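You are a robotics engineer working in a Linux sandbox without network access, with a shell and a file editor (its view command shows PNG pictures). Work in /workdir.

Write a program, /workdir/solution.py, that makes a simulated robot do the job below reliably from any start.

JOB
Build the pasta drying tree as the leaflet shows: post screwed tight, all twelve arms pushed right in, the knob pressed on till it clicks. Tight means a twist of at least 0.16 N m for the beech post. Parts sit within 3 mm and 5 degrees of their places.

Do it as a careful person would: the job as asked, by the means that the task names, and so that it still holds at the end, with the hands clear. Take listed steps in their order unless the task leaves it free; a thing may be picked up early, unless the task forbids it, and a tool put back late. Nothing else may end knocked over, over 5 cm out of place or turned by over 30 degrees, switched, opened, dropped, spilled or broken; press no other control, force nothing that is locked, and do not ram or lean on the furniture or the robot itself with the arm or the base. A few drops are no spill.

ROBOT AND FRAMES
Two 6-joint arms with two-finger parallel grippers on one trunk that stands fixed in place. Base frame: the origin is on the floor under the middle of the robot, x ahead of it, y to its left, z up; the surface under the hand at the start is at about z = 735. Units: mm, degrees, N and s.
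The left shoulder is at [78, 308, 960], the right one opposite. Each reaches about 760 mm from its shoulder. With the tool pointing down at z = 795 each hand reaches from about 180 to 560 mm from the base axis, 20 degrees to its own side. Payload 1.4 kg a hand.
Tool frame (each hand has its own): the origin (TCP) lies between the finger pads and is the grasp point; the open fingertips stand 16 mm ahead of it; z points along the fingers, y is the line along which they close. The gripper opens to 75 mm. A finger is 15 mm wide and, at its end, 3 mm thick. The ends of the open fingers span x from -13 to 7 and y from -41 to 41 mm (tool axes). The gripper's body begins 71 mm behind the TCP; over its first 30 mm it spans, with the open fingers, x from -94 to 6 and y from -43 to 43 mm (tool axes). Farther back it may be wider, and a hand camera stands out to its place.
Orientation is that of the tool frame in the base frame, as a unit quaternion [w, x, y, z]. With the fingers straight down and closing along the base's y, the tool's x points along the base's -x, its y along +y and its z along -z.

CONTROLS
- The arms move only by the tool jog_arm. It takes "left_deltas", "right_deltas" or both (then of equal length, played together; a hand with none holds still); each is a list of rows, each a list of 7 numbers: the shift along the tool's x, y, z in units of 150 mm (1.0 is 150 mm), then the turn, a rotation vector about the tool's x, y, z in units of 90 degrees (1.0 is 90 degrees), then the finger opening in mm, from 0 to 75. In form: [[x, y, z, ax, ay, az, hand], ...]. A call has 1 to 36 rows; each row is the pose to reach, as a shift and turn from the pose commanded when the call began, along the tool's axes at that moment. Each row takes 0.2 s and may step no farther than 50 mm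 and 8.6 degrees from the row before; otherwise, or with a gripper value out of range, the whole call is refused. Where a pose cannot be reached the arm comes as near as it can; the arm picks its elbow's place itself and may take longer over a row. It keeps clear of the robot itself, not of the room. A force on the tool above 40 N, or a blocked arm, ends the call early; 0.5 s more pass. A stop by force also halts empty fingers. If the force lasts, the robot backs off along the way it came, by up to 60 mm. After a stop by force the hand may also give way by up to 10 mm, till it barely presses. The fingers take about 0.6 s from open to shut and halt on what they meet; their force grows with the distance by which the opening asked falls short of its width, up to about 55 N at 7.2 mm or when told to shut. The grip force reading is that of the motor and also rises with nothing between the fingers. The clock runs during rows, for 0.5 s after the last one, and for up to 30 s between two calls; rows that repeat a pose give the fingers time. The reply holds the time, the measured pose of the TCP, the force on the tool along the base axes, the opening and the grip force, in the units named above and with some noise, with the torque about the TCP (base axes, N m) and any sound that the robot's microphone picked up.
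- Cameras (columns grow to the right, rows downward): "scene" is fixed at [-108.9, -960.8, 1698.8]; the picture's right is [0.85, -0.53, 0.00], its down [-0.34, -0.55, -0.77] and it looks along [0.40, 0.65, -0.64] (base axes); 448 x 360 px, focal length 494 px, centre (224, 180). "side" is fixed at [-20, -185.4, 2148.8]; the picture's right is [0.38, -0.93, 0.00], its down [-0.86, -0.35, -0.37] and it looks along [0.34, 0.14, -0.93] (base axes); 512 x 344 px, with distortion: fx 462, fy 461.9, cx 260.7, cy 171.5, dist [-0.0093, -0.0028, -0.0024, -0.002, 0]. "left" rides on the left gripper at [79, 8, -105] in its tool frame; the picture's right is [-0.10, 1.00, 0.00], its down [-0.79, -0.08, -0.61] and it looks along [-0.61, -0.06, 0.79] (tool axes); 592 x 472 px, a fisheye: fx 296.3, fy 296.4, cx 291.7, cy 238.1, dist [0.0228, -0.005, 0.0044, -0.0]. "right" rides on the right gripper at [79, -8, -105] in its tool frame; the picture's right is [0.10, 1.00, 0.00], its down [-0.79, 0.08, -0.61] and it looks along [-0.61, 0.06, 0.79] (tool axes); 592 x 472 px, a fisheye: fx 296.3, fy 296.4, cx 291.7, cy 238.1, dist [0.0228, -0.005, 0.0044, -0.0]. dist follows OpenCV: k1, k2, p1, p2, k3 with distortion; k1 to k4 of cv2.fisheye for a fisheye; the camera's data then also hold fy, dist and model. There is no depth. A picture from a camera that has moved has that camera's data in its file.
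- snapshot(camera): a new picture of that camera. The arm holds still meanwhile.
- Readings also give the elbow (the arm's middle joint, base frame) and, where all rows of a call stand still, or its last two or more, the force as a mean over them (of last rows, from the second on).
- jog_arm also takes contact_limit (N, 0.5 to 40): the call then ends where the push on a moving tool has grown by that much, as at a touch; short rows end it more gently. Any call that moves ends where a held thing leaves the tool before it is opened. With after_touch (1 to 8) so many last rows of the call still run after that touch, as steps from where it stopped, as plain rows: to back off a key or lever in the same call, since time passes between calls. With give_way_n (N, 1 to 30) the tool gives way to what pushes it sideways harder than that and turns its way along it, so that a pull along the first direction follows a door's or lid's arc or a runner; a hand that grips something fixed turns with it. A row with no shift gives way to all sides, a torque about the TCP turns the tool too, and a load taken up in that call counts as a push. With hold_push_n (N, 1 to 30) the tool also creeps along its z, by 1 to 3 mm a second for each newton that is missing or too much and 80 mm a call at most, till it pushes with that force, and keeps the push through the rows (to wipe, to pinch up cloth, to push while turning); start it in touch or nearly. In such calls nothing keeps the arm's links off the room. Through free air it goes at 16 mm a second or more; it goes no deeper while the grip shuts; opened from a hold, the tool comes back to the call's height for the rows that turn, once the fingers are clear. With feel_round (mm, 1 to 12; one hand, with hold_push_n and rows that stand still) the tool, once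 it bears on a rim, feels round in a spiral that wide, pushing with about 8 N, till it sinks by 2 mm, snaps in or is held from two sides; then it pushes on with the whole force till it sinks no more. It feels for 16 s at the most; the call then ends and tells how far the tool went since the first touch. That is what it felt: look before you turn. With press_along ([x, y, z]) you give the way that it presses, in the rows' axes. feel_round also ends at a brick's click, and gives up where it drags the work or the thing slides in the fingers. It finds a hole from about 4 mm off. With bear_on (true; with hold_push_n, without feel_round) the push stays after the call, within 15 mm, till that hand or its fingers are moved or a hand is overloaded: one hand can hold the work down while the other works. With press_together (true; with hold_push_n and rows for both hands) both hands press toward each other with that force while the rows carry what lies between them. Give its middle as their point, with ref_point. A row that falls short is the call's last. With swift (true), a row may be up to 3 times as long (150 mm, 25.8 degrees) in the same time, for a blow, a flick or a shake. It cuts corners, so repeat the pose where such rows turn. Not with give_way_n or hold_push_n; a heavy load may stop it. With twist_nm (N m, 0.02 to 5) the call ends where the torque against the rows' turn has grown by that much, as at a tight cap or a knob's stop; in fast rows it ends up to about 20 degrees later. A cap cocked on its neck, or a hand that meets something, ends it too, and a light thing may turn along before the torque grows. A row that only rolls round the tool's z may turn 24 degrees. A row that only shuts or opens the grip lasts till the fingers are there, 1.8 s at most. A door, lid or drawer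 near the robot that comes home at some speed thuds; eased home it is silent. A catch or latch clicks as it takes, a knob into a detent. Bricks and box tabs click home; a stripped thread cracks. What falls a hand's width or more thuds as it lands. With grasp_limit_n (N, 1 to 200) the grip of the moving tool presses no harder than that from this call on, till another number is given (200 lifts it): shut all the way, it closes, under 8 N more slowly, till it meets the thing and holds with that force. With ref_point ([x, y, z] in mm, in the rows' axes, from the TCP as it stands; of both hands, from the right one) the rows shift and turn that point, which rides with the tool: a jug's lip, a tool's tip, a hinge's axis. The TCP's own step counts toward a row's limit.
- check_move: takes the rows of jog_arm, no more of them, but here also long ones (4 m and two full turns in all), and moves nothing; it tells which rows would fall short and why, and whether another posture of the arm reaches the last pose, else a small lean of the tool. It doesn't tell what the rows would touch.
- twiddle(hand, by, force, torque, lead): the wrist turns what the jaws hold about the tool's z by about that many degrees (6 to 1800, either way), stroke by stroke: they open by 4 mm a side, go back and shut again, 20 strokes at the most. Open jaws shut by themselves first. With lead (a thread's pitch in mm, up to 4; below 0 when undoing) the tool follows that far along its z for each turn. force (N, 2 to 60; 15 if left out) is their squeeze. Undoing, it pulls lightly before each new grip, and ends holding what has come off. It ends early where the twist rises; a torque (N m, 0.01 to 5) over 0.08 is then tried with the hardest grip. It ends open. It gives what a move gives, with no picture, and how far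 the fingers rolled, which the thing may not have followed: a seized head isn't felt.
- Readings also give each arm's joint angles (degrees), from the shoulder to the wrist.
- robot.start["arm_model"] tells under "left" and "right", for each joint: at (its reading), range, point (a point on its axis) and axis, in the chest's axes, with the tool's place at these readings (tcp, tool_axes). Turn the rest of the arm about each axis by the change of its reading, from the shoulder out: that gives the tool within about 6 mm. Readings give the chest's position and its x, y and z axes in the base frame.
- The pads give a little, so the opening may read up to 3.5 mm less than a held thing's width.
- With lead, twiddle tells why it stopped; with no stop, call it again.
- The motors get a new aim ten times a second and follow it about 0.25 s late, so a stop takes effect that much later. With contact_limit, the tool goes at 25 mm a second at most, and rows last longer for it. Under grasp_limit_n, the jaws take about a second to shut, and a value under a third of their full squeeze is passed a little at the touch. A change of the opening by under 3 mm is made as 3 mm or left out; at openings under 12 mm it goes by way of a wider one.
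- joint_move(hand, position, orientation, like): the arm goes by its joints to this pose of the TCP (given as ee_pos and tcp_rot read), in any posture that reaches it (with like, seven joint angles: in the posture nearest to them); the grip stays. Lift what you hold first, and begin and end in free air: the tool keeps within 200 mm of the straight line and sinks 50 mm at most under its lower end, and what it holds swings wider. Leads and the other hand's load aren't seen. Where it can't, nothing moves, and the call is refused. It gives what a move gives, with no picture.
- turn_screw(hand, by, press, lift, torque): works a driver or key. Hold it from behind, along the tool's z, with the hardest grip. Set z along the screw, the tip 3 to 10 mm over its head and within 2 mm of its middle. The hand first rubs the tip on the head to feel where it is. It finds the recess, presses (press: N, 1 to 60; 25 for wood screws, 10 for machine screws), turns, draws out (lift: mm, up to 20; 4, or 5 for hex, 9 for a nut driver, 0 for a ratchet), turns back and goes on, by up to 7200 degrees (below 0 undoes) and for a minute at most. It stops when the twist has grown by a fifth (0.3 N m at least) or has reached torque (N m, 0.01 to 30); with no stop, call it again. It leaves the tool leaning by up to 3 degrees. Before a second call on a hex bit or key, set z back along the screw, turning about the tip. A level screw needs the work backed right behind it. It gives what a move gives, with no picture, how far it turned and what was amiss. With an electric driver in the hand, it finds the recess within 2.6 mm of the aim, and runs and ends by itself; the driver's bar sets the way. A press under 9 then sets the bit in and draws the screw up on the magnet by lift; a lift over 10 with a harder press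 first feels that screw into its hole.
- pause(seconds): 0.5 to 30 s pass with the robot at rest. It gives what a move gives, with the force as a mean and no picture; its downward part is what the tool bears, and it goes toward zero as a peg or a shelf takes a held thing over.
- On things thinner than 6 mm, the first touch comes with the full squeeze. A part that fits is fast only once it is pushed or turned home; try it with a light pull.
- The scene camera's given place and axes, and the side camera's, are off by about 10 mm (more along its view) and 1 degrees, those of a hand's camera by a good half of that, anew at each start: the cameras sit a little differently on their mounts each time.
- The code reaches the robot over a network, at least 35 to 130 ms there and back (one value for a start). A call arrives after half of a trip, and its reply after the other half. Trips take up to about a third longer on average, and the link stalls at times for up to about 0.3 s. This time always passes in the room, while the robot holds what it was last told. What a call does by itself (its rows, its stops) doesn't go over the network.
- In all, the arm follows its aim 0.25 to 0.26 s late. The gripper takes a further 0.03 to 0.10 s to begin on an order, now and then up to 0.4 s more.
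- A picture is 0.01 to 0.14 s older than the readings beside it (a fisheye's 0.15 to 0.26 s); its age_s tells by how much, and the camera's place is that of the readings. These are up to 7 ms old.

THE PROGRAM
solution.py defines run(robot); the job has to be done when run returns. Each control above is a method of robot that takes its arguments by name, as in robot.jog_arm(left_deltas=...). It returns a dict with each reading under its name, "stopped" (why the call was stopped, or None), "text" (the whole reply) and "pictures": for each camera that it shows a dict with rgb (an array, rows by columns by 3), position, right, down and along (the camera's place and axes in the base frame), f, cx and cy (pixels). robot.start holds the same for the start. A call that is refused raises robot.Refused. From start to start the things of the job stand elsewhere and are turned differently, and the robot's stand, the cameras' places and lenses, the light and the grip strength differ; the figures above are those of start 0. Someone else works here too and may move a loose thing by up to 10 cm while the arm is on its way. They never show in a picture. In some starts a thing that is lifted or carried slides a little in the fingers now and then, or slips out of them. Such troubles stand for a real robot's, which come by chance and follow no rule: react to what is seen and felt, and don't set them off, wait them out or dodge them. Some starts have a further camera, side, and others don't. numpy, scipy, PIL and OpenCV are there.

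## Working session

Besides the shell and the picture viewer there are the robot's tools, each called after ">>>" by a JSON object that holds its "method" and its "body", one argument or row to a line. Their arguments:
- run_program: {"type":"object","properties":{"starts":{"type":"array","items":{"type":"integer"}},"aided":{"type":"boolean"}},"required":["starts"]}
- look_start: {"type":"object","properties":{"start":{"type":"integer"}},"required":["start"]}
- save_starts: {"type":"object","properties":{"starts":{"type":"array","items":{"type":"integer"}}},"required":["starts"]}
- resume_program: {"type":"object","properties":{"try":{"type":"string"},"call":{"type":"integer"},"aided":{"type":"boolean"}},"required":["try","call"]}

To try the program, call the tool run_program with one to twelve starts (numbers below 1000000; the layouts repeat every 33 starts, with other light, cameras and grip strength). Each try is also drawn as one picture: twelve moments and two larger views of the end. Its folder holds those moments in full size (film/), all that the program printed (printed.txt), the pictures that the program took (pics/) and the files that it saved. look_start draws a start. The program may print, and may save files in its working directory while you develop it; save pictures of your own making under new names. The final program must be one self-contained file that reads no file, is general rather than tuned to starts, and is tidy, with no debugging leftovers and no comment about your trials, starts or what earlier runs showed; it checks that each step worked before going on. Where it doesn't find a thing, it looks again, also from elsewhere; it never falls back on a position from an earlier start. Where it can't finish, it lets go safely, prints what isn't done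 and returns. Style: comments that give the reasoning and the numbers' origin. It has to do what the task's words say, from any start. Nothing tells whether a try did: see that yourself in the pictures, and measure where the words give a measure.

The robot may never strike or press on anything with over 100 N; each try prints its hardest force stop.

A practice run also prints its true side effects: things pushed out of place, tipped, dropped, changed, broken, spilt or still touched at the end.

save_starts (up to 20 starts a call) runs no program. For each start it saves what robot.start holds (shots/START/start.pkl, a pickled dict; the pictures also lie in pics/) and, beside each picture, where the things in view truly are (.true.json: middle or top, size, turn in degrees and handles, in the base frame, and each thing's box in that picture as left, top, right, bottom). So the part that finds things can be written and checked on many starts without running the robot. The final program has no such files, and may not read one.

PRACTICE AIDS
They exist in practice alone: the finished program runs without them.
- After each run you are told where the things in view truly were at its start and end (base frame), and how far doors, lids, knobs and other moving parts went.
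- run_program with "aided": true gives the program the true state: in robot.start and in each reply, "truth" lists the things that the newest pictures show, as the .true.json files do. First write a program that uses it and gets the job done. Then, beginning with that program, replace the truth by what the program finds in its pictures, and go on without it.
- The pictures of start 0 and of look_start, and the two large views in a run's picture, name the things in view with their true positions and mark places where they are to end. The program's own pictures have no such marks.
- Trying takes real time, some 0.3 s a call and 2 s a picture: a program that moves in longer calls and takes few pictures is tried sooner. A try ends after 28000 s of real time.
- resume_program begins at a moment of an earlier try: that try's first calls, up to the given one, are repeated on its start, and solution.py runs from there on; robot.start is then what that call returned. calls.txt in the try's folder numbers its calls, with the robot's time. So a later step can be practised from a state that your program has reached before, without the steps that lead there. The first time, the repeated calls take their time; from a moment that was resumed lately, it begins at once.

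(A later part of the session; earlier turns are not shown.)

>>> {"method": "run_program", "body": {
  "starts": [2,4,7,13,26,19],
  "aided": true
}}

```text
start 2: the program ran to its end; ended at 806 s after 545 calls; force stops 0; side effects: none; picture: runs/017_start2/film.png
truly, at the start (base frame, mm): marble foot middle [415.0, -137.0, 752.0], turned -5.0 degrees; dowel arm middle [554.0, 330.0, 757.0], turned -13.0 degrees; dowel arm middle [545.0, 293.0, 757.0], turned -13.0 degrees; dowel arm middle [537.0, 256.0, 757.0], turned -13.0 degrees; dowel arm middle [528.0, 219.0, 757.0], turned -13.0 degrees; dowel arm middle [519.0, 182.0, 757.0], turned -13.0 degrees; dowel arm middle [512.0, 144.0, 757.0], turned -14.0 degrees; dowel arm middle [390.0, -299.0, 757.0], turned 14.0 degrees; dowel arm middle [399.0, -336.0, 757.0], turned 14.0 degrees; dowel arm middle [409.0, -373.0, 757.0], turned 14.0 degrees; dowel arm middle [418.0, -410.0, 757.0], turned 14.0 degrees; dowel arm middle [427.0, -447.0, 757.0], turned 14.0 degrees; dowel arm middle [436.0, -484.0, 757.0], turned 14.0 degrees; beech post middle [422.0, 88.0, 757.0], turned -170.0 degrees; red top knob middle [246.0, -135.0, 757.0], turned -82.0 degrees; arm holder middle [413.0, -391.0, 746.0], turned -76.0 degrees
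truly, at the end (base frame, mm): marble foot middle [372.0, -45.0, 752.0], turned 98.0 degrees; dowel arm middle [553.0, 328.0, 757.0], turned -13.0 degrees; dowel arm middle [545.0, 291.0, 757.0], turned -13.0 degrees; dowel arm middle [390.0, 33.0, 928.0], turned -103.0 degrees; dowel arm middle [423.0, 16.0, 904.0], turned -129.0 degrees; dowel arm middle [448.0, -20.0, 880.0], turned -162.0 degrees; dowel arm middle [451.0, -60.0, 856.0], turned 169.0 degrees; dowel arm middle [294.0, -31.0, 856.0], turned -9.0 degrees; dowel arm middle [298.0, -72.0, 880.0], turned 21.0 degrees; dowel arm middle [318.0, -103.0, 904.0], turned 47.0 degrees; dowel arm middle [428.0, -387.0, 757.0], turned 13.0 degrees; dowel arm middle [430.0, -409.0, 757.0], turned 13.0 degrees; dowel arm middle [353.0, -122.0, 928.0], turned 76.0 degrees; beech post middle [372.0, -45.0, 884.0], turned -12.0 degrees; red top knob middle [279.0, -500.0, 757.0], turned -83.0 degrees; arm holder middle [417.0, -391.0, 746.0], turned -77.0 degrees
Trouble: the foot slipped out of the left hand.
Trouble: an arm does not go right in.
Trouble: no way to move the dowel.
Trouble: no way to move the dowel.
Trouble: no way to move the dowel.
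Trouble: no way to move the dowel.
Trouble: no way to move the dowel.
Trouble: no way to move the dowel.

start 4: the program ran to its end; ended at 640 s after 445 calls; force stops 0; side effects: none; picture: runs/017_start4/film.png
truly, at the start (base frame, mm): marble foot middle [468.0, 10.0, 752.0], turned -9.0 degrees; dowel arm middle [527.0, 436.0, 757.0], turned 5.0 degrees; dowel arm middle [530.0, 399.0, 757.0], turned 5.0 degrees; dowel arm middle [534.0, 361.0, 757.0], turned 5.0 degrees; dowel arm middle [537.0, 323.0, 757.0], turned 5.0 degrees; dowel arm middle [541.0, 285.0, 757.0], turned 5.0 degrees; dowel arm middle [546.0, 247.0, 757.0], turned 5.0 degrees; dowel arm middle [594.0, -166.0, 757.0], turned -7.0 degrees; dowel arm middle [589.0, -203.0, 757.0], turned -7.0 degrees; dowel arm middle [585.0, -241.0, 757.0], turned -7.0 degrees; dowel arm middle [580.0, -279.0, 757.0], turned -7.0 degrees; dowel arm middle [575.0, -316.0, 757.0], turned -7.0 degrees; dowel arm middle [570.0, -354.0, 757.0], turned -7.0 degrees; beech post middle [485.0, 180.0, 757.0], turned 36.0 degrees; red top knob middle [438.0, -146.0, 751.0], turned 141.0 degrees; arm holder middle [535.0, 342.0, 746.0], turned -85.0 degrees
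truly, at the end (base frame, mm): marble foot middle [384.0, 28.0, 752.0], turned 147.0 degrees; dowel arm middle [359.0, 103.0, 977.0], turned -71.0 degrees; dowel arm middle [404.0, 104.0, 952.0], turned -105.0 degrees; dowel arm middle [439.0, 85.0, 928.0], turned -134.0 degrees; dowel arm middle [459.0, 53.0, 904.0], turned -161.0 degrees; dowel arm middle [462.0, 10.0, 880.0], turned 167.0 degrees; dowel arm middle [444.0, -26.0, 856.0], turned 138.0 degrees; dowel arm middle [324.0, 80.0, 856.0], turned -40.0 degrees; dowel arm middle [306.0, 42.0, 880.0], turned -10.0 degrees; dowel arm middle [308.0, 4.0, 904.0], turned 17.0 degrees; dowel arm middle [330.0, -30.0, 928.0], turned 47.0 degrees; dowel arm middle [367.0, -50.0, 952.0], turned 77.0 degrees; dowel arm middle [408.0, -48.0, 977.0], turned 107.0 degrees; beech post middle [384.0, 28.0, 884.0], turned -42.0 degrees; red top knob middle [384.0, 28.0, 1022.0], turned 158.0 degrees; arm holder middle [535.0, 341.0, 746.0], turned -85.0 degrees
The tree is built.

start 7: the program ran to its end; ended at 774 s after 483 calls; force stops 1, the hardest at 40 N; side effects: none; picture: runs/017_start7/film.png
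truly, at the start (base frame, mm): marble foot middle [479.0, 44.0, 752.0], turned 122.0 degrees; dowel arm middle [432.0, 432.0, 757.0], turned 4.0 degrees; dowel arm middle [435.0, 394.0, 757.0], turned 4.0 degrees; dowel arm middle [438.0, 356.0, 757.0], turned 4.0 degrees; dowel arm middle [441.0, 318.0, 757.0], turned 4.0 degrees; dowel arm middle [444.0, 281.0, 757.0], turned 4.0 degrees; dowel arm middle [446.0, 243.0, 757.0], turned 4.0 degrees; dowel arm middle [317.0, -244.0, 757.0], turned 7.0 degrees; dowel arm middle [321.0, -281.0, 757.0], turned 7.0 degrees; dowel arm middle [326.0, -319.0, 757.0], turned 7.0 degrees; dowel arm middle [330.0, -357.0, 757.0], turned 7.0 degrees; dowel arm middle [334.0, -395.0, 757.0], turned 7.0 degrees; dowel arm middle [339.0, -432.0, 757.0], turned 7.0 degrees; beech post middle [304.0, 78.0, 757.0], turned -71.0 degrees; red top knob middle [320.0, -165.0, 751.0], turned 153.0 degrees; arm holder middle [328.0, -338.0, 746.0], turned -83.0 degrees
truly, at the end (base frame, mm): marble foot middle [397.0, 7.0, 752.0], turned 140.0 degrees; dowel arm middle [373.0, 83.0, 977.0], turned -72.0 degrees; dowel arm middle [417.0, 84.0, 952.0], turned -105.0 degrees; dowel arm middle [452.0, 65.0, 928.0], turned -134.0 degrees; dowel arm middle [472.0, 34.0, 904.0], turned -160.0 degrees; dowel arm middle [474.0, -11.0, 880.0], turned 167.0 degrees; dowel arm middle [456.0, -47.0, 856.0], turned 137.0 degrees; dowel arm middle [337.0, 59.0, 856.0], turned 140.0 degrees; dowel arm middle [319.0, 22.0, 880.0], turned 170.0 degrees; dowel arm middle [321.0, -17.0, 904.0], turned -162.0 degrees; dowel arm middle [343.0, -51.0, 928.0], turned -133.0 degrees; dowel arm middle [380.0, -70.0, 952.0], turned -103.0 degrees; dowel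 arm middle [420.0, -69.0, 977.0], turned -73.0 degrees; beech post middle [397.0, 7.0, 884.0], turned 138.0 degrees; red top knob middle [397.0, 7.0, 1022.0], turned -178.0 degrees; arm holder middle [328.0, -337.0, 746.0], turned -83.0 degrees
Trouble: a hand met something on its way to a grasp.
Trouble: the tree is not where it was.
The tree is built.

start 13: the program ran to its end; ended at 1366 s after 1011 calls; force stops 0; side effects: none; picture: runs/017_start13/film.png
truly, at the start (base frame, mm): marble foot middle [565.0, -69.0, 752.0], turned -115.0 degrees; dowel arm middle [559.0, 267.0, 757.0], turned -15.0 degrees; dowel arm middle [549.0, 230.0, 757.0], turned -15.0 degrees; dowel arm middle [540.0, 193.0, 757.0], turned -15.0 degrees; dowel arm middle [530.0, 157.0, 757.0], turned -15.0 degrees; dowel arm middle [526.0, 118.0, 757.0], turned -14.0 degrees; dowel arm middle [527.0, 79.0, 757.0], turned -15.0 degrees; dowel arm middle [335.0, -309.0, 757.0], turned 38.0 degrees; dowel arm middle [358.0, -339.0, 757.0], turned 38.0 degrees; dowel arm middle [381.0, -369.0, 757.0], turned 38.0 degrees; dowel arm middle [404.0, -399.0, 757.0], turned 38.0 degrees; dowel arm middle [427.0, -429.0, 757.0], turned 38.0 degrees; dowel arm middle [451.0, -459.0, 757.0], turned 38.0 degrees; beech post middle [432.0, 59.0, 757.0], turned 3.0 degrees; red top knob middle [335.0, -172.0, 751.0], turned 152.0 degrees; arm holder middle [393.0, -384.0, 746.0], turned -52.0 degrees
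truly, at the end (base frame, mm): marble foot middle [377.0, -62.0, 752.0], turned -50.0 degrees; dowel arm middle [559.0, 267.0, 757.0], turned -14.0 degrees; dowel arm middle [418.0, 240.0, 741.0], turned -89.0 degrees; dowel arm middle [392.0, 16.0, 904.0], turned -101.0 degrees; dowel arm middle [432.0, -5.0, 880.0], turned -135.0 degrees; dowel arm middle [453.0, -40.0, 856.0], turned -164.0 degrees; dowel arm middle [527.0, 79.0, 757.0], turned -15.0 degrees; dowel arm middle [323.0, -121.0, 880.0], turned 48.0 degrees; dowel arm middle [300.0, -85.0, 856.0], turned 16.0 degrees; dowel arm middle [357.0, -139.0, 904.0], turned 75.0 degrees; dowel arm middle [555.0, -231.0, 741.0], turned 29.0 degrees; dowel arm middle [427.0, -429.0, 757.0], turned 38.0 degrees; dowel arm middle [450.0, -459.0, 757.0], turned 38.0 degrees; beech post middle [377.0, -62.0, 884.0], turned 18.0 degrees; red top knob middle [520.0, -298.0, 757.0], turned 120.0 degrees; arm holder middle [392.0, -384.0, 746.0], turned -52.0 degrees
Trouble: an arm does not go right in.
Trouble: an arm does not go right in.
Trouble: an arm does not go right in.
Trouble: an arm does not go right in.
Trouble: an arm does not go right in.
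Trouble: an arm does not go right in.
Trouble: an arm does not go right in.
Not done: 6 arms are not in; the knob is not on.

start 26: the program ran to its end; ended at 906 s after 623 calls; force stops 0; side effects: pt arm5 is still touched; pt arm7 is still touched; picture: runs/017_start26/film.png
truly, at the start (base frame, mm): marble foot middle [472.0, -29.0, 752.0], turned 86.0 degrees; dowel arm middle [280.0, 403.0, 757.0], turned 2.0 degrees; dowel arm middle [282.0, 365.0, 757.0], turned 2.0 degrees; dowel arm middle [283.0, 327.0, 757.0], turned 2.0 degrees; dowel arm middle [285.0, 289.0, 757.0], turned 2.0 degrees; dowel arm middle [287.0, 251.0, 757.0], turned 2.0 degrees; dowel arm middle [288.0, 213.0, 757.0], turned 2.0 degrees; dowel arm middle [506.0, -211.0, 757.0], turned -37.0 degrees; dowel arm middle [484.0, -241.0, 757.0], turned -37.0 degrees; dowel arm middle [461.0, -272.0, 757.0], turned -37.0 degrees; dowel arm middle [438.0, -302.0, 757.0], turned -37.0 degrees; dowel arm middle [415.0, -332.0, 757.0], turned -37.0 degrees; dowel arm middle [393.0, -363.0, 757.0], turned -37.0 degrees; beech post middle [419.0, 165.0, 764.0], turned -7.0 degrees; red top knob middle [246.0, -66.0, 751.0], turned -159.0 degrees; post holder middle [311.0, 143.0, 746.0], turned -69.0 degrees
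truly, at the end (base frame, mm): marble foot middle [335.0, 27.0, 752.0], turned -45.0 degrees; dowel arm middle [281.0, 403.0, 757.0], turned 2.0 degrees; dowel arm middle [282.0, 365.0, 757.0], turned 2.0 degrees; dowel arm middle [284.0, 327.0, 757.0], turned 2.0 degrees; dowel arm middle [285.0, 289.0, 757.0], turned 2.0 degrees; dowel arm middle [411.0, 82.0, 883.0], turned 47.0 degrees; dowel arm middle [414.0, 33.0, 856.0], turned 4.0 degrees; dowel arm middle [256.0, -44.0, 881.0], turned 40.0 degrees; dowel arm middle [484.0, -241.0, 757.0], turned -37.0 degrees; dowel arm middle [268.0, -16.0, 887.0], turned 32.0 degrees; dowel arm middle [438.0, -301.0, 757.0], turned -37.0 degrees; dowel arm middle [416.0, -332.0, 757.0], turned -37.0 degrees; dowel arm middle [393.0, -362.0, 757.0], turned -37.0 degrees; beech post middle [335.0, 27.0, 884.0], turned 5.0 degrees; red top knob middle [239.0, -195.0, 757.0], turned 59.0 degrees; post holder middle [311.0, 143.0, 746.0], turned -69.0 degrees
Trouble: the post slipped out of the left hand.
Trouble: the post is not where it was.
Trouble: the tree is not where it was.
Trouble: an arm does not go right in.
Trouble: an arm does not go right in.
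Trouble: an arm did not stay in its hole.
Trouble: row 1 steps farther than a row can; nothing moved.
Trouble: an arm does not go right in.

start 19: the program ran to its end; ended at 607 s after 371 calls; force stops 0; side effects: none; picture: runs/017_start19/film.png
truly, at the start (base frame, mm): marble foot middle [514.0, 117.0, 752.0], turned 98.0 degrees; dowel arm middle [484.0, 502.0, 757.0], turned 9.0 degrees; dowel arm middle [490.0, 465.0, 757.0], turned 9.0 degrees; dowel arm middle [495.0, 427.0, 757.0], turned 9.0 degrees; dowel arm middle [501.0, 390.0, 757.0], turned 9.0 degrees; dowel arm middle [507.0, 352.0, 757.0], turned 9.0 degrees; dowel arm middle [519.0, 316.0, 757.0], turned 9.0 degrees; dowel arm middle [327.0, -175.0, 757.0], turned 21.0 degrees; dowel arm middle [340.0, -211.0, 757.0], turned 21.0 degrees; dowel arm middle [354.0, -246.0, 757.0], turned 21.0 degrees; dowel arm middle [367.0, -282.0, 757.0], turned 21.0 degrees; dowel arm middle [381.0, -317.0, 757.0], turned 21.0 degrees; dowel arm middle [394.0, -353.0, 757.0], turned 21.0 degrees; beech post middle [459.0, 262.0, 757.0], turned 64.0 degrees; red top knob middle [421.0, -56.0, 751.0], turned 18.0 degrees; arm holder middle [499.0, 409.0, 746.0], turned -81.0 degrees
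truly, at the end (base frame, mm): marble foot middle [394.0, 78.0, 752.0], turned 52.0 degrees; dowel arm middle [369.0, 154.0, 977.0], turned -72.0 degrees; dowel arm middle [413.0, 155.0, 953.0], turned -104.0 degrees; dowel arm middle [449.0, 136.0, 928.0], turned -134.0 degrees; dowel arm middle [469.0, 106.0, 904.0], turned -160.0 degrees; dowel arm middle [472.0, 61.0, 880.0], turned 167.0 degrees; dowel arm middle [453.0, 25.0, 856.0], turned 138.0 degrees; dowel arm middle [341.0, 19.0, 928.0], turned -132.0 degrees; dowel arm middle [376.0, 1.0, 952.0], turned -103.0 degrees; dowel arm middle [418.0, 3.0, 977.0], turned -72.0 degrees; dowel arm middle [334.0, 131.0, 856.0], turned -41.0 degrees; dowel arm middle [316.0, 92.0, 880.0], turned -10.0 degrees; dowel arm middle [318.0, 55.0, 904.0], turned 17.0 degrees; beech post middle [394.0, 78.0, 884.0], turned 138.0 degrees; red top knob middle [394.0, 78.0, 1022.0], turned 165.0 degrees; arm holder middle [360.0, -264.0, 746.0], turned -69.0 degrees
The tree is built.
```

```bash
cd /workdir; cat > ent.py <<'EOF'
import sys,re,numpy as np
for d in sys.argv[1:]:
    L=open(f'runs/{d}/dbg.txt').read().split('\n'); print('==',d)
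    i=0
    while i<len(L):
        m=re.match(r'\[(\d+)\] CHECKPOINT lined(\d)',L[i])
        if m:
            T={'left':[],'right':[]}; j=i+1
            while j<len(L) and not re.search(r' see |CHECKPOINT|MISHAP',L[j]):
                t=re.match(r'\[\d+\] tip (\w+) \[(.*?)\]',L[j])
                if t: T[t[1]].append(np.array(t[2].split(),float))
                j+=1
            out=f'{m[1]:>4} L{m[2]}'
            for a,v in T.items():
                if len(v)>=6: out+=f'  {a[0]}: ({v[4][0]:+.1f},{v[4][1]:+.1f},{v[4][2]:.1f}) '+' '.join(f'{-x[2]:.1f}' for x in v[5:])
                elif v: out+=f'  {a[0]}: in '+' '.join(f'{-x[2]:.1f}' for x in v)
            print(out)
        if 'MISHAP' in L[i]: print('   MISHAP',L[i][:8])
        i+=1
EOF
python3 ent.py 017_start4 017_start7 017_start19 017_start2 017_start26 | cut -c1-150; python3 ent.py 017_start13 | head -30
```

```text
== 017_start4
 121 L0  l: (-0.2,+0.5,2.0) 6.1 13.8  r: (+0.7,-1.0,1.5) 1.1
 135 L0  l: in 21.1 20.3  r: (-0.8,-0.0,1.0) 6.4 15.3 18.6 20.4
 165 L1  l: (+0.6,-1.1,0.6) 2.6  r: (+0.3,-0.3,2.0) 6.5 14.4
 179 L1  l: (-0.1,-0.9,1.7) 6.2 14.9 19.9 20.4  r: in 20.4 20.0
 209 L2  l: (+0.7,-0.1,1.7) 7.2 15.3  r: (+0.2,-0.8,0.9) 1.3
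 223 L2  r: (+0.5,+0.5,2.2) 0.5
 237 L2  l: in 21.0 20.6  r: (-1.8,+1.0,2.5) 5.9 13.7 18.8 19.7
 267 L3  l: (-0.3,-1.0,0.6) 7.1 15.9  r: (+1.5,+0.4,1.3) 0.5
 281 L3  r: (-0.1,+0.2,1.9) 2.5
 295 L3  l: in 21.6 19.3  r: (-0.9,+0.1,1.7) 5.1 13.1 18.6 20.2
 325 L4  l: (+0.8,+0.8,2.0) 0.7  r: (+0.1,-0.4,1.9) 1.9
 343 L4  l: (-0.0,+0.9,1.6) 7.7 15.2  r: (+0.5,-1.0,1.6) 0.2
 359 L4  l: in 20.6 20.5  r: (-0.8,+0.3,1.8) 4.7 13.5 19.5 20.4
 389 L5  l: (+0.7,+1.8,2.0) 0.1  r: (+0.2,-0.1,2.4) 1.3
 407 L5  l: (+0.1,+0.3,1.9) 5.8 14.1 18.8  r: (-0.8,+1.4,1.0) 7.7 16.3 20.0
== 017_start7
   MISHAP [26] MIS
 174 L0  l: (-0.3,+0.2,1.7) 4.0 13.5 19.6 21.2  r: (+0.2,-0.7,1.3) 5.4 14.5 20.0 22.0
 223 L1  l: (+0.3,-0.0,1.0) 7.5 13.6 19.0 21.1  r: (+0.1,+0.1,1.1) 4.4 14.0 19.3 21.4
 265 L2  l: (-0.8,-0.6,1.2) 7.8 15.5  r: (+0.4,+0.5,1.9) 3.2
 279 L2  r: (+0.0,-0.8,1.7) -0.2
 293 L2  l: in 20.5 21.6  r: (-1.4,+0.2,0.8) 7.8 15.4 19.8 21.5
 337 L3  l: (-0.9,+0.1,1.4) 6.8 15.0 19.4 20.3  r: (-0.2,-0.8,1.3) 7.1 14.9 19.6 20.7
 378 L4  l: (+0.1,-0.8,1.5) 5.2 13.9 19.3 19.9  r: (-0.3,-0.9,1.9) 6.8 14.6 19.9 20.8
 421 L5  l: (-0.4,+0.1,1.8) 5.3 13.4 19.4  r: (-0.4,+0.6,1.3) 8.3 16.8 20.7
   MISHAP [449] MI
== 017_start19
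 120 L0  l: (+0.1,+0.5,1.8) 8.2 15.5 19.0 20.9  r: (+0.2,-0.4,1.2) 7.6 13.4 20.2 21.3
 149 L1  l: (+0.1,-0.1,1.7) 7.3 14.7 19.0 20.7  r: (-0.6,+1.0,2.1) 6.8 14.5 20.6 21.1
 178 L2  l: (-0.2,+0.8,1.6) 2.0  r: (-0.2,-0.3,2.8) -1.6
 194 L2  l: (-0.1,+0.3,1.4) 1.9  r: (-1.4,+2.6,2.1) 7.2 13.9
 208 L2  l: (-0.8,+0.2,2.0) 5.8 12.3 19.1 19.3  r: in 20.4 21.2
 251 L3  l: (+0.8,-0.1,2.1) 7.0 15.0 18.8 19.3  r: (-1.2,+1.5,2.2) 6.9 15.1 18.8 19.9
 293 L4  l: (-0.3,-0.1,1.8) 6.6 15.2 19.3 19.2  r: (-0.8,+1.4,1.2) 6.3 14.5 19.3 20.2
 334 L5  l: (-0.6,+0.3,1.1) 7.9 15.3 19.7  r: (+1.1,-0.3,1.4) 4.4 13.3 19.3
== 017_start2
   MISHAP [48] MIS
 157 L0  l: (+0.5,-0.8,1.7) -1.1  r: (-0.1,+0.5,0.5) 8.5 15.1
 171 L0  l: (+0.3,+0.9,1.7) 7.6 14.0 18.1 20.4  r: in 20.4 21.3
 201 L1  l: (+0.1,+0.5,1.9) 6.5 14.3 18.5 20.2  r: (+0.6,+0.1,2.4) 5.1 12.8 19.4 20.3
 231 L2  l: (+0.6,+1.1,1.6) 7.0 14.5  r: (+0.8,-0.3,3.1) 3.4
 245 L2  r: (+0.8,+0.5,2.5) -0.0
 259 L2  r: (-0.3,-1.2,2.0) -0.8
 273 L2  r: (-0.7,-1.1,1.8) -0.3
 287 L2  r: (+1.5,-0.2,2.5) -1.2
 301 L2  r: (+0.6,-0.4,2.4) 0.5
   MISHAP [309] MI
 340 L2  l: (-0.5,-0.5,0.9) 0.6  r: (-0.9,+0.1,1.0) 1.1
 356 L2  l: (-0.7,+0.7,1.1) 7.2 14.8 17.0 20.1  r: (-0.8,+0.3,2.2) 8.6 15.8 19.7 19.5
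 385 L3  l: (+0.4,-0.3,2.3) 0.1  r: (+0.5,-1.1,1.8) -0.1
 401 L3  l: (+0.5,-0.9,1.6) -0.1  r: (+0.2,-0.5,1.1) 0.9
 417 L3  l: (-1.6,-0.5,1.8) 6.8 13.7  r: (-1.5,-0.6,0.8) 2.0
 431 L3  r: (+0.3,-1.4,1.9) 0.4
 445 L3  r: (+1.1,+0.3,2.3) -1.4
 459 L3  l: in 19.7 21.7  r: (-0.6,+1.2,1.6) 7.9 15.8 19.4 19.6
   MISHAP [475] MI
   MISHAP [489] MI
   MISHAP [503] MI
   MISHAP [517] MI
   MISHAP [531] MI
   MISHAP [545] MI
== 017_start26
   MISHAP [43] MIS
   MISHAP [60] MIS
   MISHAP [114] MI
 190 L0  l: (-0.3,+0.7,1.2) 0.4  r: (+0.6,+0.1,2.5) 1.6
 206 L0  l: (-0.6,-0.7,1.3) 7.5 15.3  r: (-0.7,+0.6,1.6) 0.3
 220 L0  l: in 22.7 21.1  r: (-0.4,+0.6,1.4) 5.4 12.9 18.4 21.1
 272 L1  l: (+1.3,-0.7,1.9) 1.4  r: (+0.3,-0.1,2.7) 0.3
 288 L1  l: (-0.6,+0.5,1.4) 1.4  r: (-1.7,+0.2,1.1) 8.9 14.7
 302 L1  l: (+2.2,-1.1,3.2) 0.2
 316 L1  l: (+1.4,-0.3,2.0) -0.3
 330 L1  l: (+0.7,+1.5,2.9) -1.0
   MISHAP [338] MI
 360 L1  l: (-0.2,+0.4,2.6) 1.4  r: (-0.0,-0.5,1.1) 1.7
 376 L1  l: (-0.5,-0.2,1.3) 6.5 15.5  r: (+0.4,-0.1,2.0) -0.1
 390 L1  r: (-0.2,-1.0,1.7) 0.1
 406 L1  r: (+0.6,-0.8,2.4) 3.0
 422 L1  r: (+1.4,-0.0,2.1) -0.4
 436 L1  r: (+0.9,+0.5,2.0) 1.2
   MISHAP [444] MI
 475 L1  l: (+0.7,+0.7,2.1) 1.1  r: (-0.7,+1.2,2.3) 7.7 15.6
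 489 L1  l: (-1.4,-0.1,0.9) 4.9 14.3 19.9 20.3  r: in 20.7 21.5
   MISHAP [505] MI
   MISHAP [525] MI
 556 L1  l: (-0.5,-0.5,1.3) 4.3 9.9  r: (+1.5,-3.2,3.6) 0.8
 573 L1  l: (-2.2,-1.0,0.9) 6.9 13.4  r: (+1.2,-3.9,3.4) -0.2
 587 L1  r: (+1.8,-6.8,5.4) -4.5
 601 L1  r: (+2.1,+0.3,2.6) -2.0
 615 L1  r: (+0.4,+2.7,2.9) -1.4
   MISHAP [623] MI
== 017_start13
 158 L0  l: (+0.3,-0.5,1.2) 7.8 15.8  r: (-2.9,+2.0,1.0) 1.1
 172 L0  l: in 21.8 21.6  r: (-1.8,+0.6,2.0) 8.1 16.0 19.7 21.6
 203 L1  l: (-0.0,-0.2,1.5) 7.5 15.2  r: (+0.6,-0.8,0.7) 1.4
 217 L1  r: (-0.2,+0.9,1.4) -0.2
 231 L1  l: in 21.2 19.8  r: (-1.3,-0.6,1.1) 7.6 15.5 18.9 21.4
 261 L2  l: (-0.2,-0.1,1.5) 6.7 14.9  r: (+0.5,+0.3,1.5) 1.5
 275 L2  r: (+0.0,-0.3,1.8) 0.3
 289 L2  r: (-2.3,+0.6,1.3) 0.0
 303 L2  r: (+0.0,-0.6,2.1) -0.7
 317 L2  r: (+0.8,+1.4,1.1) 0.8
 331 L2  r: (+0.3,+0.6,0.8) 0.9
   MISHAP [339] MI
 360 L2  l: (+0.4,+0.1,1.8) 1.5  r: (+0.6,-0.8,1.1) 0.8
 376 L2  l: (+1.4,-0.1,2.1) 7.5 15.3  r: (+1.0,+0.1,2.6) -0.8
 390 L2  l: in 20.4 20.3  r: (-1.7,+0.8,1.9) 7.8 15.1 19.6 20.9
 420 L3  l: (-0.1,-0.1,1.1) 6.8 14.1  r: (+1.2,-0.0,2.0) -0.5
 434 L3  r: (+0.0,-0.7,2.1) -0.7
 448 L3  r: (-1.1,+0.3,2.4) -0.3
 462 L3  r: (+1.1,-2.2,1.9) -0.4
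 476 L3  r: (+2.4,+0.4,2.5) -0.7
 490 L3  r: (+0.9,+1.3,1.4) -0.2
   MISHAP [498] MI
 529 L3  l: (-0.1,+0.2,2.0) 1.6  r: (+0.6,-1.0,1.2) 0.0
 545 L3  l: (-1.6,-0.5,1.3) 6.5 14.3  r: (-0.9,+0.3,1.8) 0.6
 559 L3  r: (-0.3,+0.4,2.7) 0.7
 573 L3  r: (+1.3,-0.2,1.9) 0.6
 587 L3  r: (+0.4,+1.3,2.6) 0.7
   MISHAP [595] MI
 625 L3  l: (+1.2,+0.6,3.0) 3.2  r: (-0.1,+0.4,1.4) 0.4
```

```bash
cd /workdir; cat > ent2.py <<'EOF'
import sys,re,glob,numpy as np,cv2
R=[]
for d in sorted(glob.glob(f'runs/{sys.argv[1]}_start*')):
    L=open(f'{d}/dbg.txt').read().split('\n')
    for i,l in enumerate(L):
        m=re.match(r'\[(\d+)\] CHECKPOINT lined(\d)',l)
        if m:
            T={'left':[],'right':[]}; j=i+1
            while j<len(L) and not re.search(r' see |CHECKPOINT|MISHAP',L[j]):
                t=re.match(r'\[\d+\] tip (\w+) \[(.*?)\]',L[j])
                if t: T[t[1]].append(np.array(t[2].split(),float))
                j+=1
            for a,v in T.items():
                if len(v)>=6: R.append((d[14:],int(m[1]),int(m[2]),a,np.array(v)))
im=np.full((620,1240,3),255,np.uint8)
for k,a in enumerate(('left','right')):
    c=np.array([310+620*k,310])
    for r in range(-4,5):
        cv2.line(im,(c[0]+60*r,20),(c[0]+60*r,600),(220,220,220) if r else (0,0,0)); cv2.line(im,(c[0]-290,310+60*r),(c[0]+290,310+60*r),(220,220,220) if r else (0,0,0))
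    for d,n,lv,arm,v in R:
        if arm!=a: continue
        ok=len(v)>6 and -v[6][2]>9
        p=lambda t:tuple((c+60*t[[1,0]]).astype(int))
        col=(0,160,0) if ok else (0,0,255)
        cv2.circle(im,p(v[4]),4,col,-1); cv2.line(im,p(v[4]),p(v[5]),col,1,cv2.LINE_AA)
    ok=np.array([v[:7] for d,n,lv,arm,v in R if arm==a and len(v)>6 and -v[6][2]>9]); bad=np.array([v[:6] for d,n,lv,arm,v in R if arm==a and not(len(v)>6 and -v[6][2]>9)])
    print(a,len(ok),len(bad)); print('ok',ok.mean(0).round(1).tolist(),ok[:,4:].std(0).round(1).tolist()); print('bad',bad.mean(0).round(1).tolist())
cv2.imwrite('v/ent.png',im)
EOF
python3 ent2.py 017
```

```text
left 38 27
ok [[0.1, -0.4, 8.5], [-0.3, -0.4, 6.4], [-0.1, -0.0, 4.8], [-0.2, -0.2, 2.8], [-0.2, -0.1, 1.5], [0.6, 0.1, -6.8], [0.8, 0.0, -14.6]] [[0.7, 0.7, 0.5], [0.8, 0.6, 1.1], [0.8, 1.0, 1.2]]
bad [[-0.1, -0.4, 8.1], [-0.4, -0.6, 6.0], [-0.2, -0.6, 4.4], [-0.1, -0.2, 3.1], [0.4, 0.3, 1.8], [4.9, 1.1, -1.1]]
right 28 81
ok [[-0.8, 0.8, 9.1], [-0.5, 0.1, 6.7], [-0.4, -0.0, 4.5], [-0.6, 0.0, 3.0], [-0.7, 0.4, 1.6], [-0.0, 0.3, -6.8], [-0.0, 0.4, -14.7]] [[0.8, 0.8, 0.5], [1.4, 0.7, 1.3], [1.4, 0.6, 1.0]]
bad [[-0.2, 0.4, 9.6], [0.1, 0.4, 6.8], [0.2, 0.1, 4.8], [0.0, 0.1, 3.3], [0.3, -0.2, 1.9], [4.4, -0.0, -0.5]]
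```

View /workdir/v/ent.png

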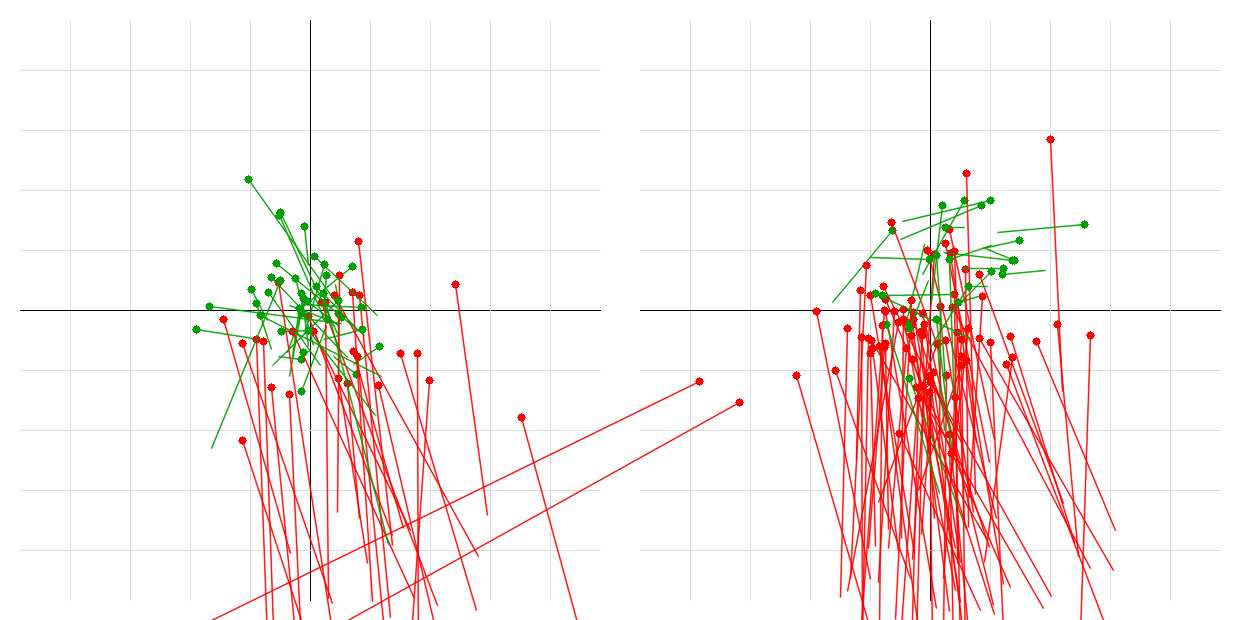

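```bash
cd /workdir; cat t_lined.py; ls runs/016_start3 | head -30; ls runs/017_start13/pics | wc -l; ls runs/016_start3/pics | wc -l
```

```text
from harness import *
import re
g=load(None,[]); g['DBG']['file']=None; g['DBG']['robot']=None; np.set_printoptions(precision=1,suppress=True,floatmode='fixed',sign=' ')
for d in sys.argv[1:]:
    L={l['n']:l for l in map(json.loads,open(d+'/calls.jsonl'))}; seen=set()
    for f in sorted(glob.glob(d+'/ck_*lined*'),key=lambda f:int(f.split('ck_')[1].split('_')[0])):
        n=int(f.split('ck_')[1].split('_')[0]); job=g['restore'](open(f,'rb').read())
        if job.level in seen: continue
        seen.add(job.level); out={a:[job.tip(a,job.held(a)[0])] for a in job.arms}
        for k in range(1,4):
            job.note(L[n+k]['r'])
            for a in job.arms: out[a].append(job.tip(a,job.held(a)[0]))
        for a in job.arms: print(d[-7:],job.level,a.name[0],*out[a],'BLOCKED' if out[a][-1][2]>-9 else '')
calls.jsonl
calls.txt
ck_110_fit_level0.bin
ck_12_erect_post0.bin
ck_144_lined0.bin
ck_155_fit_level1.bin
ck_186_lined1.bin
ck_197_fit_level2.bin
ck_227_lined2.bin
ck_238_fit_level3.bin
ck_271_lined3.bin
ck_282_fit_level4.bin
ck_313_lined4.bin
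ck_324_fit_level5.bin
ck_352_lined5.bin
ck_360_press_knob6.bin
ck_67_screw_post0.bin
dbg.txt
film
film.png
pics
printed.txt
solution.py
644
254
```

```bash
cd /workdir; python3 t_lined.py runs/016_start{3,9,11,12,2,4} | sed 's/\[ /[/g' | cut -c1-130
```

```text
_start3 0 l [0.6  0.3  4.6] [-0.3  1.2  0.0] [0.2  1.5 -1.7] [ 2.2   0.4 -14.9] 
_start3 0 r [-0.7 -0.8  4.1] [-1.5 -0.7 -0.7] [-8.2  -2.0 -15.6] [-0.5  -1.8 -16.3] 
_start3 1 l [-0.6 -0.4  3.2] [-0.8 -0.1 -0.8] [-7.5  -3.2 -11.9] [-0.4  -1.8 -15.7] 
_start3 1 r [-0.4  1.3  3.6] [0.3  0.5  0.5] [-5.1   0.7 -12.7] [-0.9   0.8 -16.8] 
_start3 2 l [0.2 -1.0  3.6] [-0.3 -0.4 -1.3] [-5.1 -1.3 -9.4] [ 1.4  -0.8 -13.7] 
_start3 2 r [-1.0  0.4  4.1] [-1.4 -1.3 -3.7] [-8.9   0.7 -13.4] [-1.1   0.4 -15.7] 
_start3 3 l [0.5 -1.1  3.2] [-0.6  1.5 -0.4] [-0.7  1.4 -2.5] [ 2.8   0.5 -13.5] 
_start3 3 r [0.6  0.2  3.7] [-1.3 -0.6 -2.0] [-8.9  -1.4 -14.3] [-1.0  -1.3 -16.4] 
_start3 4 l [1.1 -1.5  4.2] [-0.9  0.2 -1.1] [-5.3 -0.3 -9.0] [ 1.0   0.6 -13.7] 
_start3 4 r [-0.8 -0.3  3.7] [-1.6 -1.2 -3.4] [-8.6  -0.5 -13.4] [-0.1  -0.9 -16.7] 
_start3 5 l [1.1  0.7  4.5] [-0.9  0.2 -1.8] [-5.8  0.6 -9.0] [-0.5   0.7 -14.6] 
_start3 5 r [0.2  1.1  3.9] [-1.9 -0.6 -2.4] [-8.3  -1.2 -14.0] [-0.5  -1.1 -16.2] 
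_start9 0 l [0.5  0.1  4.9] [-0.7  0.1 -1.3] [-6.5  -0.9 -11.6] [-2.4   1.1 -16.5] 
_start9 0 r [0.1  0.2  3.7] [-0.1 -1.8 -3.1] [-8.8  -0.7 -13.2] [-3.8  -0.8 -18.4] 
_start9 1 l [0.0 -0.4  3.5] [-0.5  0.2 -1.5] [-7.0  -1.3 -10.2] [-1.7   0.4 -16.9] 
_start9 1 r [-0.3  0.6  3.4] [-0.3 -0.8 -2.0] [-7.8  -0.2 -12.5] [-1.6  -0.7 -17.4] 
_start9 2 l [0.2  0.9  4.7] [-0.8  0.5 -1.3] [-6.0  -0.2 -10.0] [-1.5   0.7 -14.9] 
_start9 2 r [-0.1 -0.8  3.8] [-0.6 -0.3 -2.6] [-7.5  -0.0 -13.1] [-2.0   0.2 -16.8] 
_start9 3 l [-0.2 -0.3  3.4] [-1.5  1.1 -1.7] [-4.4  0.9 -8.9] [-1.0   0.5 -16.1] 
_start9 3 r [0.0  1.0  4.1] [-1.1  0.4 -2.8] [-5.9   0.7 -11.2] [-0.5   0.7 -17.1] 
_start9 4 l [0.0 -0.5  3.6] [-1.5  1.2 -1.4] [-3.9  1.3 -7.0] [ 0.1   0.5 -14.1] 
_start9 4 r [0.4  0.2  3.8] [-0.6  0.3 -2.3] [-4.7   0.1 -10.3] [-1.2   0.3 -17.6] 
_start9 5 l [0.9  0.7  5.1] [-0.8  0.6 -0.8] [-4.9  1.9 -7.7] [-0.7   0.7 -15.1] 
_start9 5 r [-0.2 -0.3  4.8] [-1.2  0.0 -2.2] [-5.0   0.0 -10.6] [-1.3   0.9 -17.4] 
start11 0 l [1.1 -0.3  4.2] [-1.3 -0.9 -2.0] [-9.3  -1.2 -15.9] [-3.4  -0.3 -18.2] 
start11 0 r [-0.1 -0.4  5.1] [-1.5  0.0 -1.3] [-9.7  -1.0 -14.2] [-4.2  -1.7 -18.3] 
start11 1 l [0.2 -1.1  3.3] [-1.3  0.2 -2.8] [-10.3   0.5 -13.5] [ 1.0   1.7 -15.4] 
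start11 1 r [0.6  0.3  4.8] [-0.8 -1.0 -2.9] [-8.5  -1.3 -13.1] [-2.6  -1.9 -16.9] 
start11 2 l [0.5 -1.2  3.2] [-0.9  0.2 -2.8] [-10.0   2.1 -11.9] [ 2.2   2.9 -13.0] 
start11 2 r [-0.6 -0.2  3.7] [-2.1 -0.8 -1.1] [-7.8  -1.9 -14.8] [-2.9  -2.3 -17.0] 
start11 3 l [0.4 -1.5  3.7] [-0.4  1.5 -0.8] [-0.3  0.3 -3.3] [11.7  1.4 -2.3] BLOCKED
start11 3 r [0.1  0.2  4.4] [-1.4 -0.6 -3.0] [-8.8  -0.5 -14.2] [-2.2  -0.7 -16.8] 
start11 4 l [0.4 -0.0  3.9] [-0.7  1.1 -1.3] [-9.1  -1.4 -12.1] [-1.2  -0.9 -17.5] 
start11 4 r [0.4 -0.2  3.7] [-1.5 -0.4 -2.8] [-7.2   0.2 -13.9] [-1.6   0.0 -16.5] 
start11 5 l [0.2 -0.8  3.2] [-0.2 -1.0 -2.1] [-10.9  -1.2 -15.2] [ 0.7  -0.7 -17.4] 
start11 5 r [-0.5 -1.2  4.2] [-1.7 -0.0 -3.2] [-7.8   0.3 -14.0] [-2.3   0.3 -16.7] 
start12 0 l [-0.9 -0.5  3.5] [1.5  0.7  1.2] [-13.4  -0.4 -14.8] [-0.9   1.0 -16.8] 
start12 0 r [-1.1  0.3  3.3] [-1.2  0.2 -3.3] [-9.6  -0.0 -14.5] [-4.0   0.0 -19.4] 
start12 1 l [0.2  0.1  4.0] [1.1  0.3 -0.0] [-12.3  -0.4 -16.0] [-1.3   0.1 -17.3] 
start12 1 r [-0.4  1.0  3.3] [-0.9 -0.1 -3.3] [-8.5   0.1 -12.6] [-1.4   0.2 -17.4] 
start12 2 l [-0.2 -0.7  3.2] [-2.1  0.8 -3.1] [-10.8  -0.9 -14.3] [-1.7   0.4 -16.7] 
start12 2 r [-1.3  0.4  4.4] [-1.6  0.2 -3.1] [-9.0  -0.0 -14.1] [-1.1   0.5 -17.3] 
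start12 3 l [-0.3 -0.2  3.4] [-0.5  1.6  0.7] [-8.5  -0.0 -13.8] [-2.4   0.8 -17.0] 
start12 3 r [0.8  0.1  4.1] [1.6 -1.2  1.2] [-7.1   0.8 -14.1] [-0.5   0.9 -16.5] 
start12 4 l [-0.6 -1.0  3.6] [-2.8 -0.3 -1.7] [-11.6   0.1 -16.1] [-0.8   1.1 -17.4] 
start12 4 r [0.4  0.6  3.9] [-0.9  0.2 -2.5] [-9.5   0.6 -14.4] [-2.5   0.3 -17.0] 
start12 5 l [0.4 -1.4  3.3] [0.3  1.7 -0.1] [-4.0 -0.3 -8.0] [ 0.4   0.1 -16.5] 
start12 5 r [1.0 -0.9  3.7] [0.4 -0.8 -0.2] [-6.2   1.1 -12.1] [-1.8   1.0 -17.6] 
_start2 0 l [0.2  0.4  3.3] [-0.4 -0.1 -1.8] [-11.2   0.1 -14.1] [ 0.2   0.4 -16.3] 
_start2 0 r [-0.2  1.0  4.3] [-0.8  0.1 -3.0] [-9.8   0.1 -13.6] [-2.0   1.1 -17.6] 
_start2 1 l [0.8  0.3  4.6] [1.6 -0.4  0.6] [-9.4  -0.6 -11.7] [-0.8   0.4 -16.6] 
_start2 1 r [0.3  0.3  3.0] [-0.2 -1.1 -1.1] [1.9 -1.4 -2.1] [9.7 -1.6 -2.6] BLOCKED
_start2 2 l [ 8.4   0.0  14.3] [12.5   0.3  16.1] [6.2 -0.5  4.9] [22.5   0.8  13.7] BLOCKED
_start2 2 r [0.4  1.6  4.1] [-0.5  1.0 -0.9] [-1.6  0.9 -4.7] [ 2.0   1.1 -13.1] 
_start4 0 l [1.4 -0.6  4.0] [-0.7  0.5 -2.5] [-10.7  -2.4 -13.2] [-3.0  -0.3 -18.1] 
_start4 0 r [-0.1 -0.9  3.3] [-0.6 -1.0 -4.6] [-9.1  -0.2 -12.8] [-2.3  -0.5 -16.8] 
_start4 1 l [0.6  0.7  3.5] [-0.5  2.1 -1.5] [-1.5  1.6 -4.0] [10.0  1.7 -3.8] BLOCKED
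_start4 1 r [0.3  0.9  3.5] [-0.0 -0.8 -2.7] [-7.5  -0.1 -13.2] [ 0.0  -0.7 -14.8] 
_start4 2 l [0.9 -0.6  3.9] [-0.5  1.3 -0.5] [-0.2  2.0 -3.1] [11.1  3.0 -2.5] BLOCKED
_start4 2 r [-0.2  0.2  4.3] [-1.2 -0.0 -3.4] [-8.3  -0.9 -12.8] [ 0.2  -1.4 -15.4] 
```

```bash
cd /workdir; W=200 ./lg.sh 017_start13 255 335 'TRUTH|CHECK' | grep -vE "play|tip (left|right) \[[^]]* [0-9]\.[0-9]+\]$" | head -70; W=200 ./lg.sh 017_start13 276 284 'TRUTH|CHECK'
```

```text
[255] see r dowel n=60 share=0.90 m=3 res=0.14 [0.18 -0.61 0.15 -0.08 0.12 -0.34 0.01] held off [-1. -1.9 -1.1]
[257] see l tree n=123 share=0.91 m=3 res=0.23 [-1.91 -0.99 -1.23 0.03 0.18 -0.3 -0.07] off [-3.9 -0.5 -1.]
[257] see l dowel n=64 share=0.89 m=3 res=0.20 [0.2 0.06 -0.32 0.12 0.04 0.12 0.16] held off [-2.2 1.4 0.1]
[258] see r tree n=99 share=0.95 m=1 res=0.15 [0.6 -0.15 -0.54 -0.12 -0.14 0.3 0.04] off [-2.1 0.4 -0.4]
[258] see r dowel n=56 share=0.82 m=1 res=0.12 [0.38 -0.33 0.2 -0.02 -0.01 -0.04 0.05] held off [-2.2 -2.5 -0.]
[260] see l tree n=125 share=0.94 m=2 res=0.21 [0.63 -0.87 0.74 -0.08 -0.08 -0.18 -0.09] off [-1.9 -0.3 0.8]
[260] tip left [0.08 2.82 12.52] [True, True]
[261] see r tree n=105 share=0.93 m=2 res=0.18 [-0.38 0.68 -0.2 0.01 -0.08 0.12 0.04] off [-2.9 1. -0.1]
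[261] tip right [-1.26 -0.26 11.04] [True, True]
[267] tip left [1.11 -0.35 -6.72]
[267] tip right [3.37 0.72 -1.52]
[268] tip left [0.55 0.03 -14.86]
[271] see r dowel n=49 share=0.84 m=54 res=0.59 [0.33 0.6 -0.1 -0.09 -0.4 0.38 0.28] held off [-3. -2.1 -1.9]
[271] see r dowel n=40 share=0.96 m=3 res=0.15 [2.89 -2.55 6.32 -2.17 -3. -0.05 0.01] held off [-1.6 -3.8 0.5]
[273] see r tree n=94 share=0.97 m=1 res=0.12 [-0.2 0.39 -0.53 -0.05 -0.09 0.89 0.] off [-2.8 0.9 -0.5]
[273] see r dowel n=53 share=0.87 m=4 res=0.28 [0.09 0.11 1.67 0.64 0.29 0.09 -0.06] held off [-2.3 -0.5 1.8]
[275] see r tree n=94 share=0.98 m=1 res=0.17 [0.41 0.02 -0.11 -0.06 -0.07 -0.05 0.06] off [-2.4 1.2 -0.2]
[275] tip right [0.41 -0.63 10.97] [True]
[282] tip right [4.88 0.51 -0.29]
[285] see r dowel n=40 share=0.95 m=1 res=0.19 [-0.46 0.09 -0.06 0.05 0.05 -0.03 -0.03] held off [-1.8 -3.2 0.7]
[287] see r tree n=89 share=0.98 m=1 res=0.17 [0.71 -0.62 -0.83 0. -0.05 -0.48 0.03] off [-2.1 0.6 -0.9]
[287] see r dowel n=55 share=0.87 m=4 res=0.43 [0.25 -0.36 1.03 0.39 0.19 0.03 -0.01] held off [-2. -1.4 2.5]
[289] see r tree n=90 share=0.99 m=1 res=0.17 [-0.49 0.34 0.17 0.01 -0.06 0.13 0.1] off [-2.8 1.2 -0.1]
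[289] tip right [-0.08 -0.39 10.94] [True]
[296] tip right [3.07 0.76 -0.01]
[299] see r dowel n=41 share=0.93 m=1 res=0.12 [-0.29 0.13 -0.15 -0.02 -0.01 0.02 0.] held off [-1.7 -2.5 0.5]
[301] see r tree n=90 share=0.96 m=1 res=0.14 [-0.33 0.54 -0.75 0.01 0. 0.63 0.06] off [-2.9 1.5 -1.1]
[301] see r dowel n=54 share=0.92 m=22 res=0.26 [0.6 -0.01 -3.55 -1.29 -0.44 -0.19 0.1] held off [-1.9 -1.5 -0.3]
[303] see r tree n=95 share=0.98 m=1 res=0.16 [0.17 -0.03 0.28 -0.02 -0.08 0.03 0.1] off [-2.8 1.6 -0.3]
[303] tip right [2.23 -0.29 12.64] [True]
[313] see r dowel n=51 share=0.60 m=50 res=0.61 [-0.58 1.21 0.04 -0.16 -0.28 0.2 0.36] held off [-3.7 -2.4 -2.5]
[313] see r dowel n=44 share=0.93 m=8 res=0.21 [1.62 -0.79 3.76 -1.76 -2.32 0.04 0.15] held off [-2.4 -3.5 -1.9]
[315] see r tree n=92 share=0.98 m=1 res=0.19 [-0.43 0.17 -0.58 -0.04 -0.02 0.02 0.05] off [-3.4 1.8 -1.1]
[315] see r dowel n=58 share=0.87 m=5 res=0.19 [-0.29 0.09 -0.24 -0.1 -0.13 0.06 0.15] held off [-2.8 -0.4 -0.6]
[317] see r tree n=93 share=0.95 m=2 res=0.15 [0.71 -0.92 0.56 -0.09 -0.1 -0.07 0.06] off [-2.8 1.2 -0.1]
[317] tip right [-0.38 -0.6 10.73] [True]
[324] tip right [4.21 0.91 -0.85]
[327] see r dowel n=49 share=0.82 m=39 res=0.54 [-0.32 0.99 -0.03 -0.28 -0.19 0.24 0.32] held off [-3.9 -1.8 -2.9]
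[327] see r dowel n=43 share=0.94 m=6 res=0.19 [1.12 -0.53 3.79 -1.51 -1.93 0.05 0.14] held off [-3. -2.6 -1.8]
[329] see r tree n=89 share=0.99 m=1 res=0.14 [0.67 -0.64 -0.31 -0.02 0.04 0.06 0.07] off [-2.4 1. -0.8]
[329] see r dowel n=57 share=0.78 m=3 res=0.17 [-0.09 -0.41 0.09 -0.03 -0.11 0.05 0.12] held off [-1.3 -1.5 -0.6]
[331] see r tree n=93 share=0.98 m=1 res=0.16 [-0.14 0.13 0.82 0.02 -0.05 0.12 0.01] off [-2.7 1.2 0.3]
[331] tip right [0.49 0.24 9.98] [True]
[333] tip right [-0.12 2.37 10.07]
[276] play l rows=2 t=480.4 at [337.1 44.9 914.] lag [2.7 -7.7 4.2 -1.9 -0.9 -0.4] F [-0.8 3.3 -1.8] w 10.8 
[277] play r rows=3 t=481.5 at [414.8 -193.6 911.6] lag [0.3 0.2 1. -0.6 -0.4 -0.3] F [1.9 0.1 0.5] w 10.8 
[277] tip right [-0.67 0.15 8.81]
[278] play r rows=2 t=482.5 at [414.5 -191.4 912.5] lag [0. 0.3 0.3 -0.3 -0.2 0.] F [3.1 -0.4 -0.6] w 10.8 
[278] tip right [-0.04 0.8 6.63]
[279] play r rows=2 t=483.4 at [414.3 -190.3 912.7] lag [-0.7 1.1 -0.6 -0.2 -0.1 0.2] F [-1.1 -0.3 0.6] w 10.8 
[279] tip right [-0.31 0.85 5.56]
[280] play r rows=2 t=484.4 at [413.3 -188.2 912.] lag [-0.8 1.4 -0.8 0.1 0. 0.] F [-0.8 -0.8 -0.1] w 10.8 
[280] tip right [0.16 -0.35 3.28]
[281] play r rows=2 t=485.4 at [412.4 -186.9 911.7] lag [-0.5 1.7 -0.7 0.1 -0.2 0.1] F [0.4 -1.3 0.3] w 10.8 
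[281] tip right [0.04 -0.28 1.75]
[282] play r rows=5 t=486.9 at [412.5 -184.5 910.] lag [-3.7 8.3 1. 1.5 0.5 0.7] F [3.4 -5. 3.1] w 10.8 
[282] tip right [4.88 0.51 -0.29]
[283] play r rows=4 t=488.3 at [418.1 -200.8 911.4] lag [-1.2 1.4 0.3 0.2 0.2 0.2] F [-3.5 0.7 -1.] w 10.8 
[284] play r rows=13 t=491.5 at [256.1 -447.2 1040.9] lag [-2.1 -0.1 1.7 -0.5 0.2 -0.7] F [0.2 -0.5 -0.9] w 10.8 
```

```bash
cd /workdir; python3 - <<'EOF'
import json
for l in open('runs/017_start13/calls.jsonl'):
    d=json.loads(l)
    if d['n'] in (261,303):
        th=d['r']['truth']; th=th['things'] if isinstance(th,dict) else th
        for t in th:
            if t['name'] in('beech post',) or t['centre'][2]>895: print(t)
EOF
ls runs/017_start13/pics | sed -n '150,154p'
```

```text
{'name': 'dowel arm', 'centre': [342.0, 39.0, 907.0], 'size': [150.0, 12.0, 12.0], 'yaw': -73.0, 'tilt': 14, 'foot_top_z': [899.0, 914.0]}
{'name': 'dowel arm', 'centre': [408.0, -164.0, 908.0], 'size': [150.0, 12.0, 12.0], 'yaw': 108.0, 'tilt': 14, 'foot_top_z': [900.0, 915.0]}
{'name': 'beech post', 'centre': [376.0, -63.0, 884.0], 'size': [44.0, 44.0, 250.0], 'yaw': 48.0, 'tilt': 0, 'foot_top_z': [759.0, 1009.0]}
{'name': 'dowel arm', 'centre': [352.0, 13.0, 907.0], 'size': [150.0, 12.0, 12.0], 'yaw': -72.0, 'tilt': 14, 'foot_top_z': [900.0, 915.0]}
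{'name': 'dowel arm', 'centre': [410.0, -165.0, 904.0], 'size': [150.0, 12.0, 12.0], 'yaw': 109.0, 'tilt': 15, 'foot_top_z': [896.0, 911.0]}
{'name': 'beech post', 'centre': [376.0, -63.0, 884.0], 'size': [44.0, 44.0, 250.0], 'yaw': 48.0, 'tilt': 0, 'foot_top_z': [759.0, 1009.0]}
184_right.png
187_left.json
187_left.png
188_right.json
188_right.png
```

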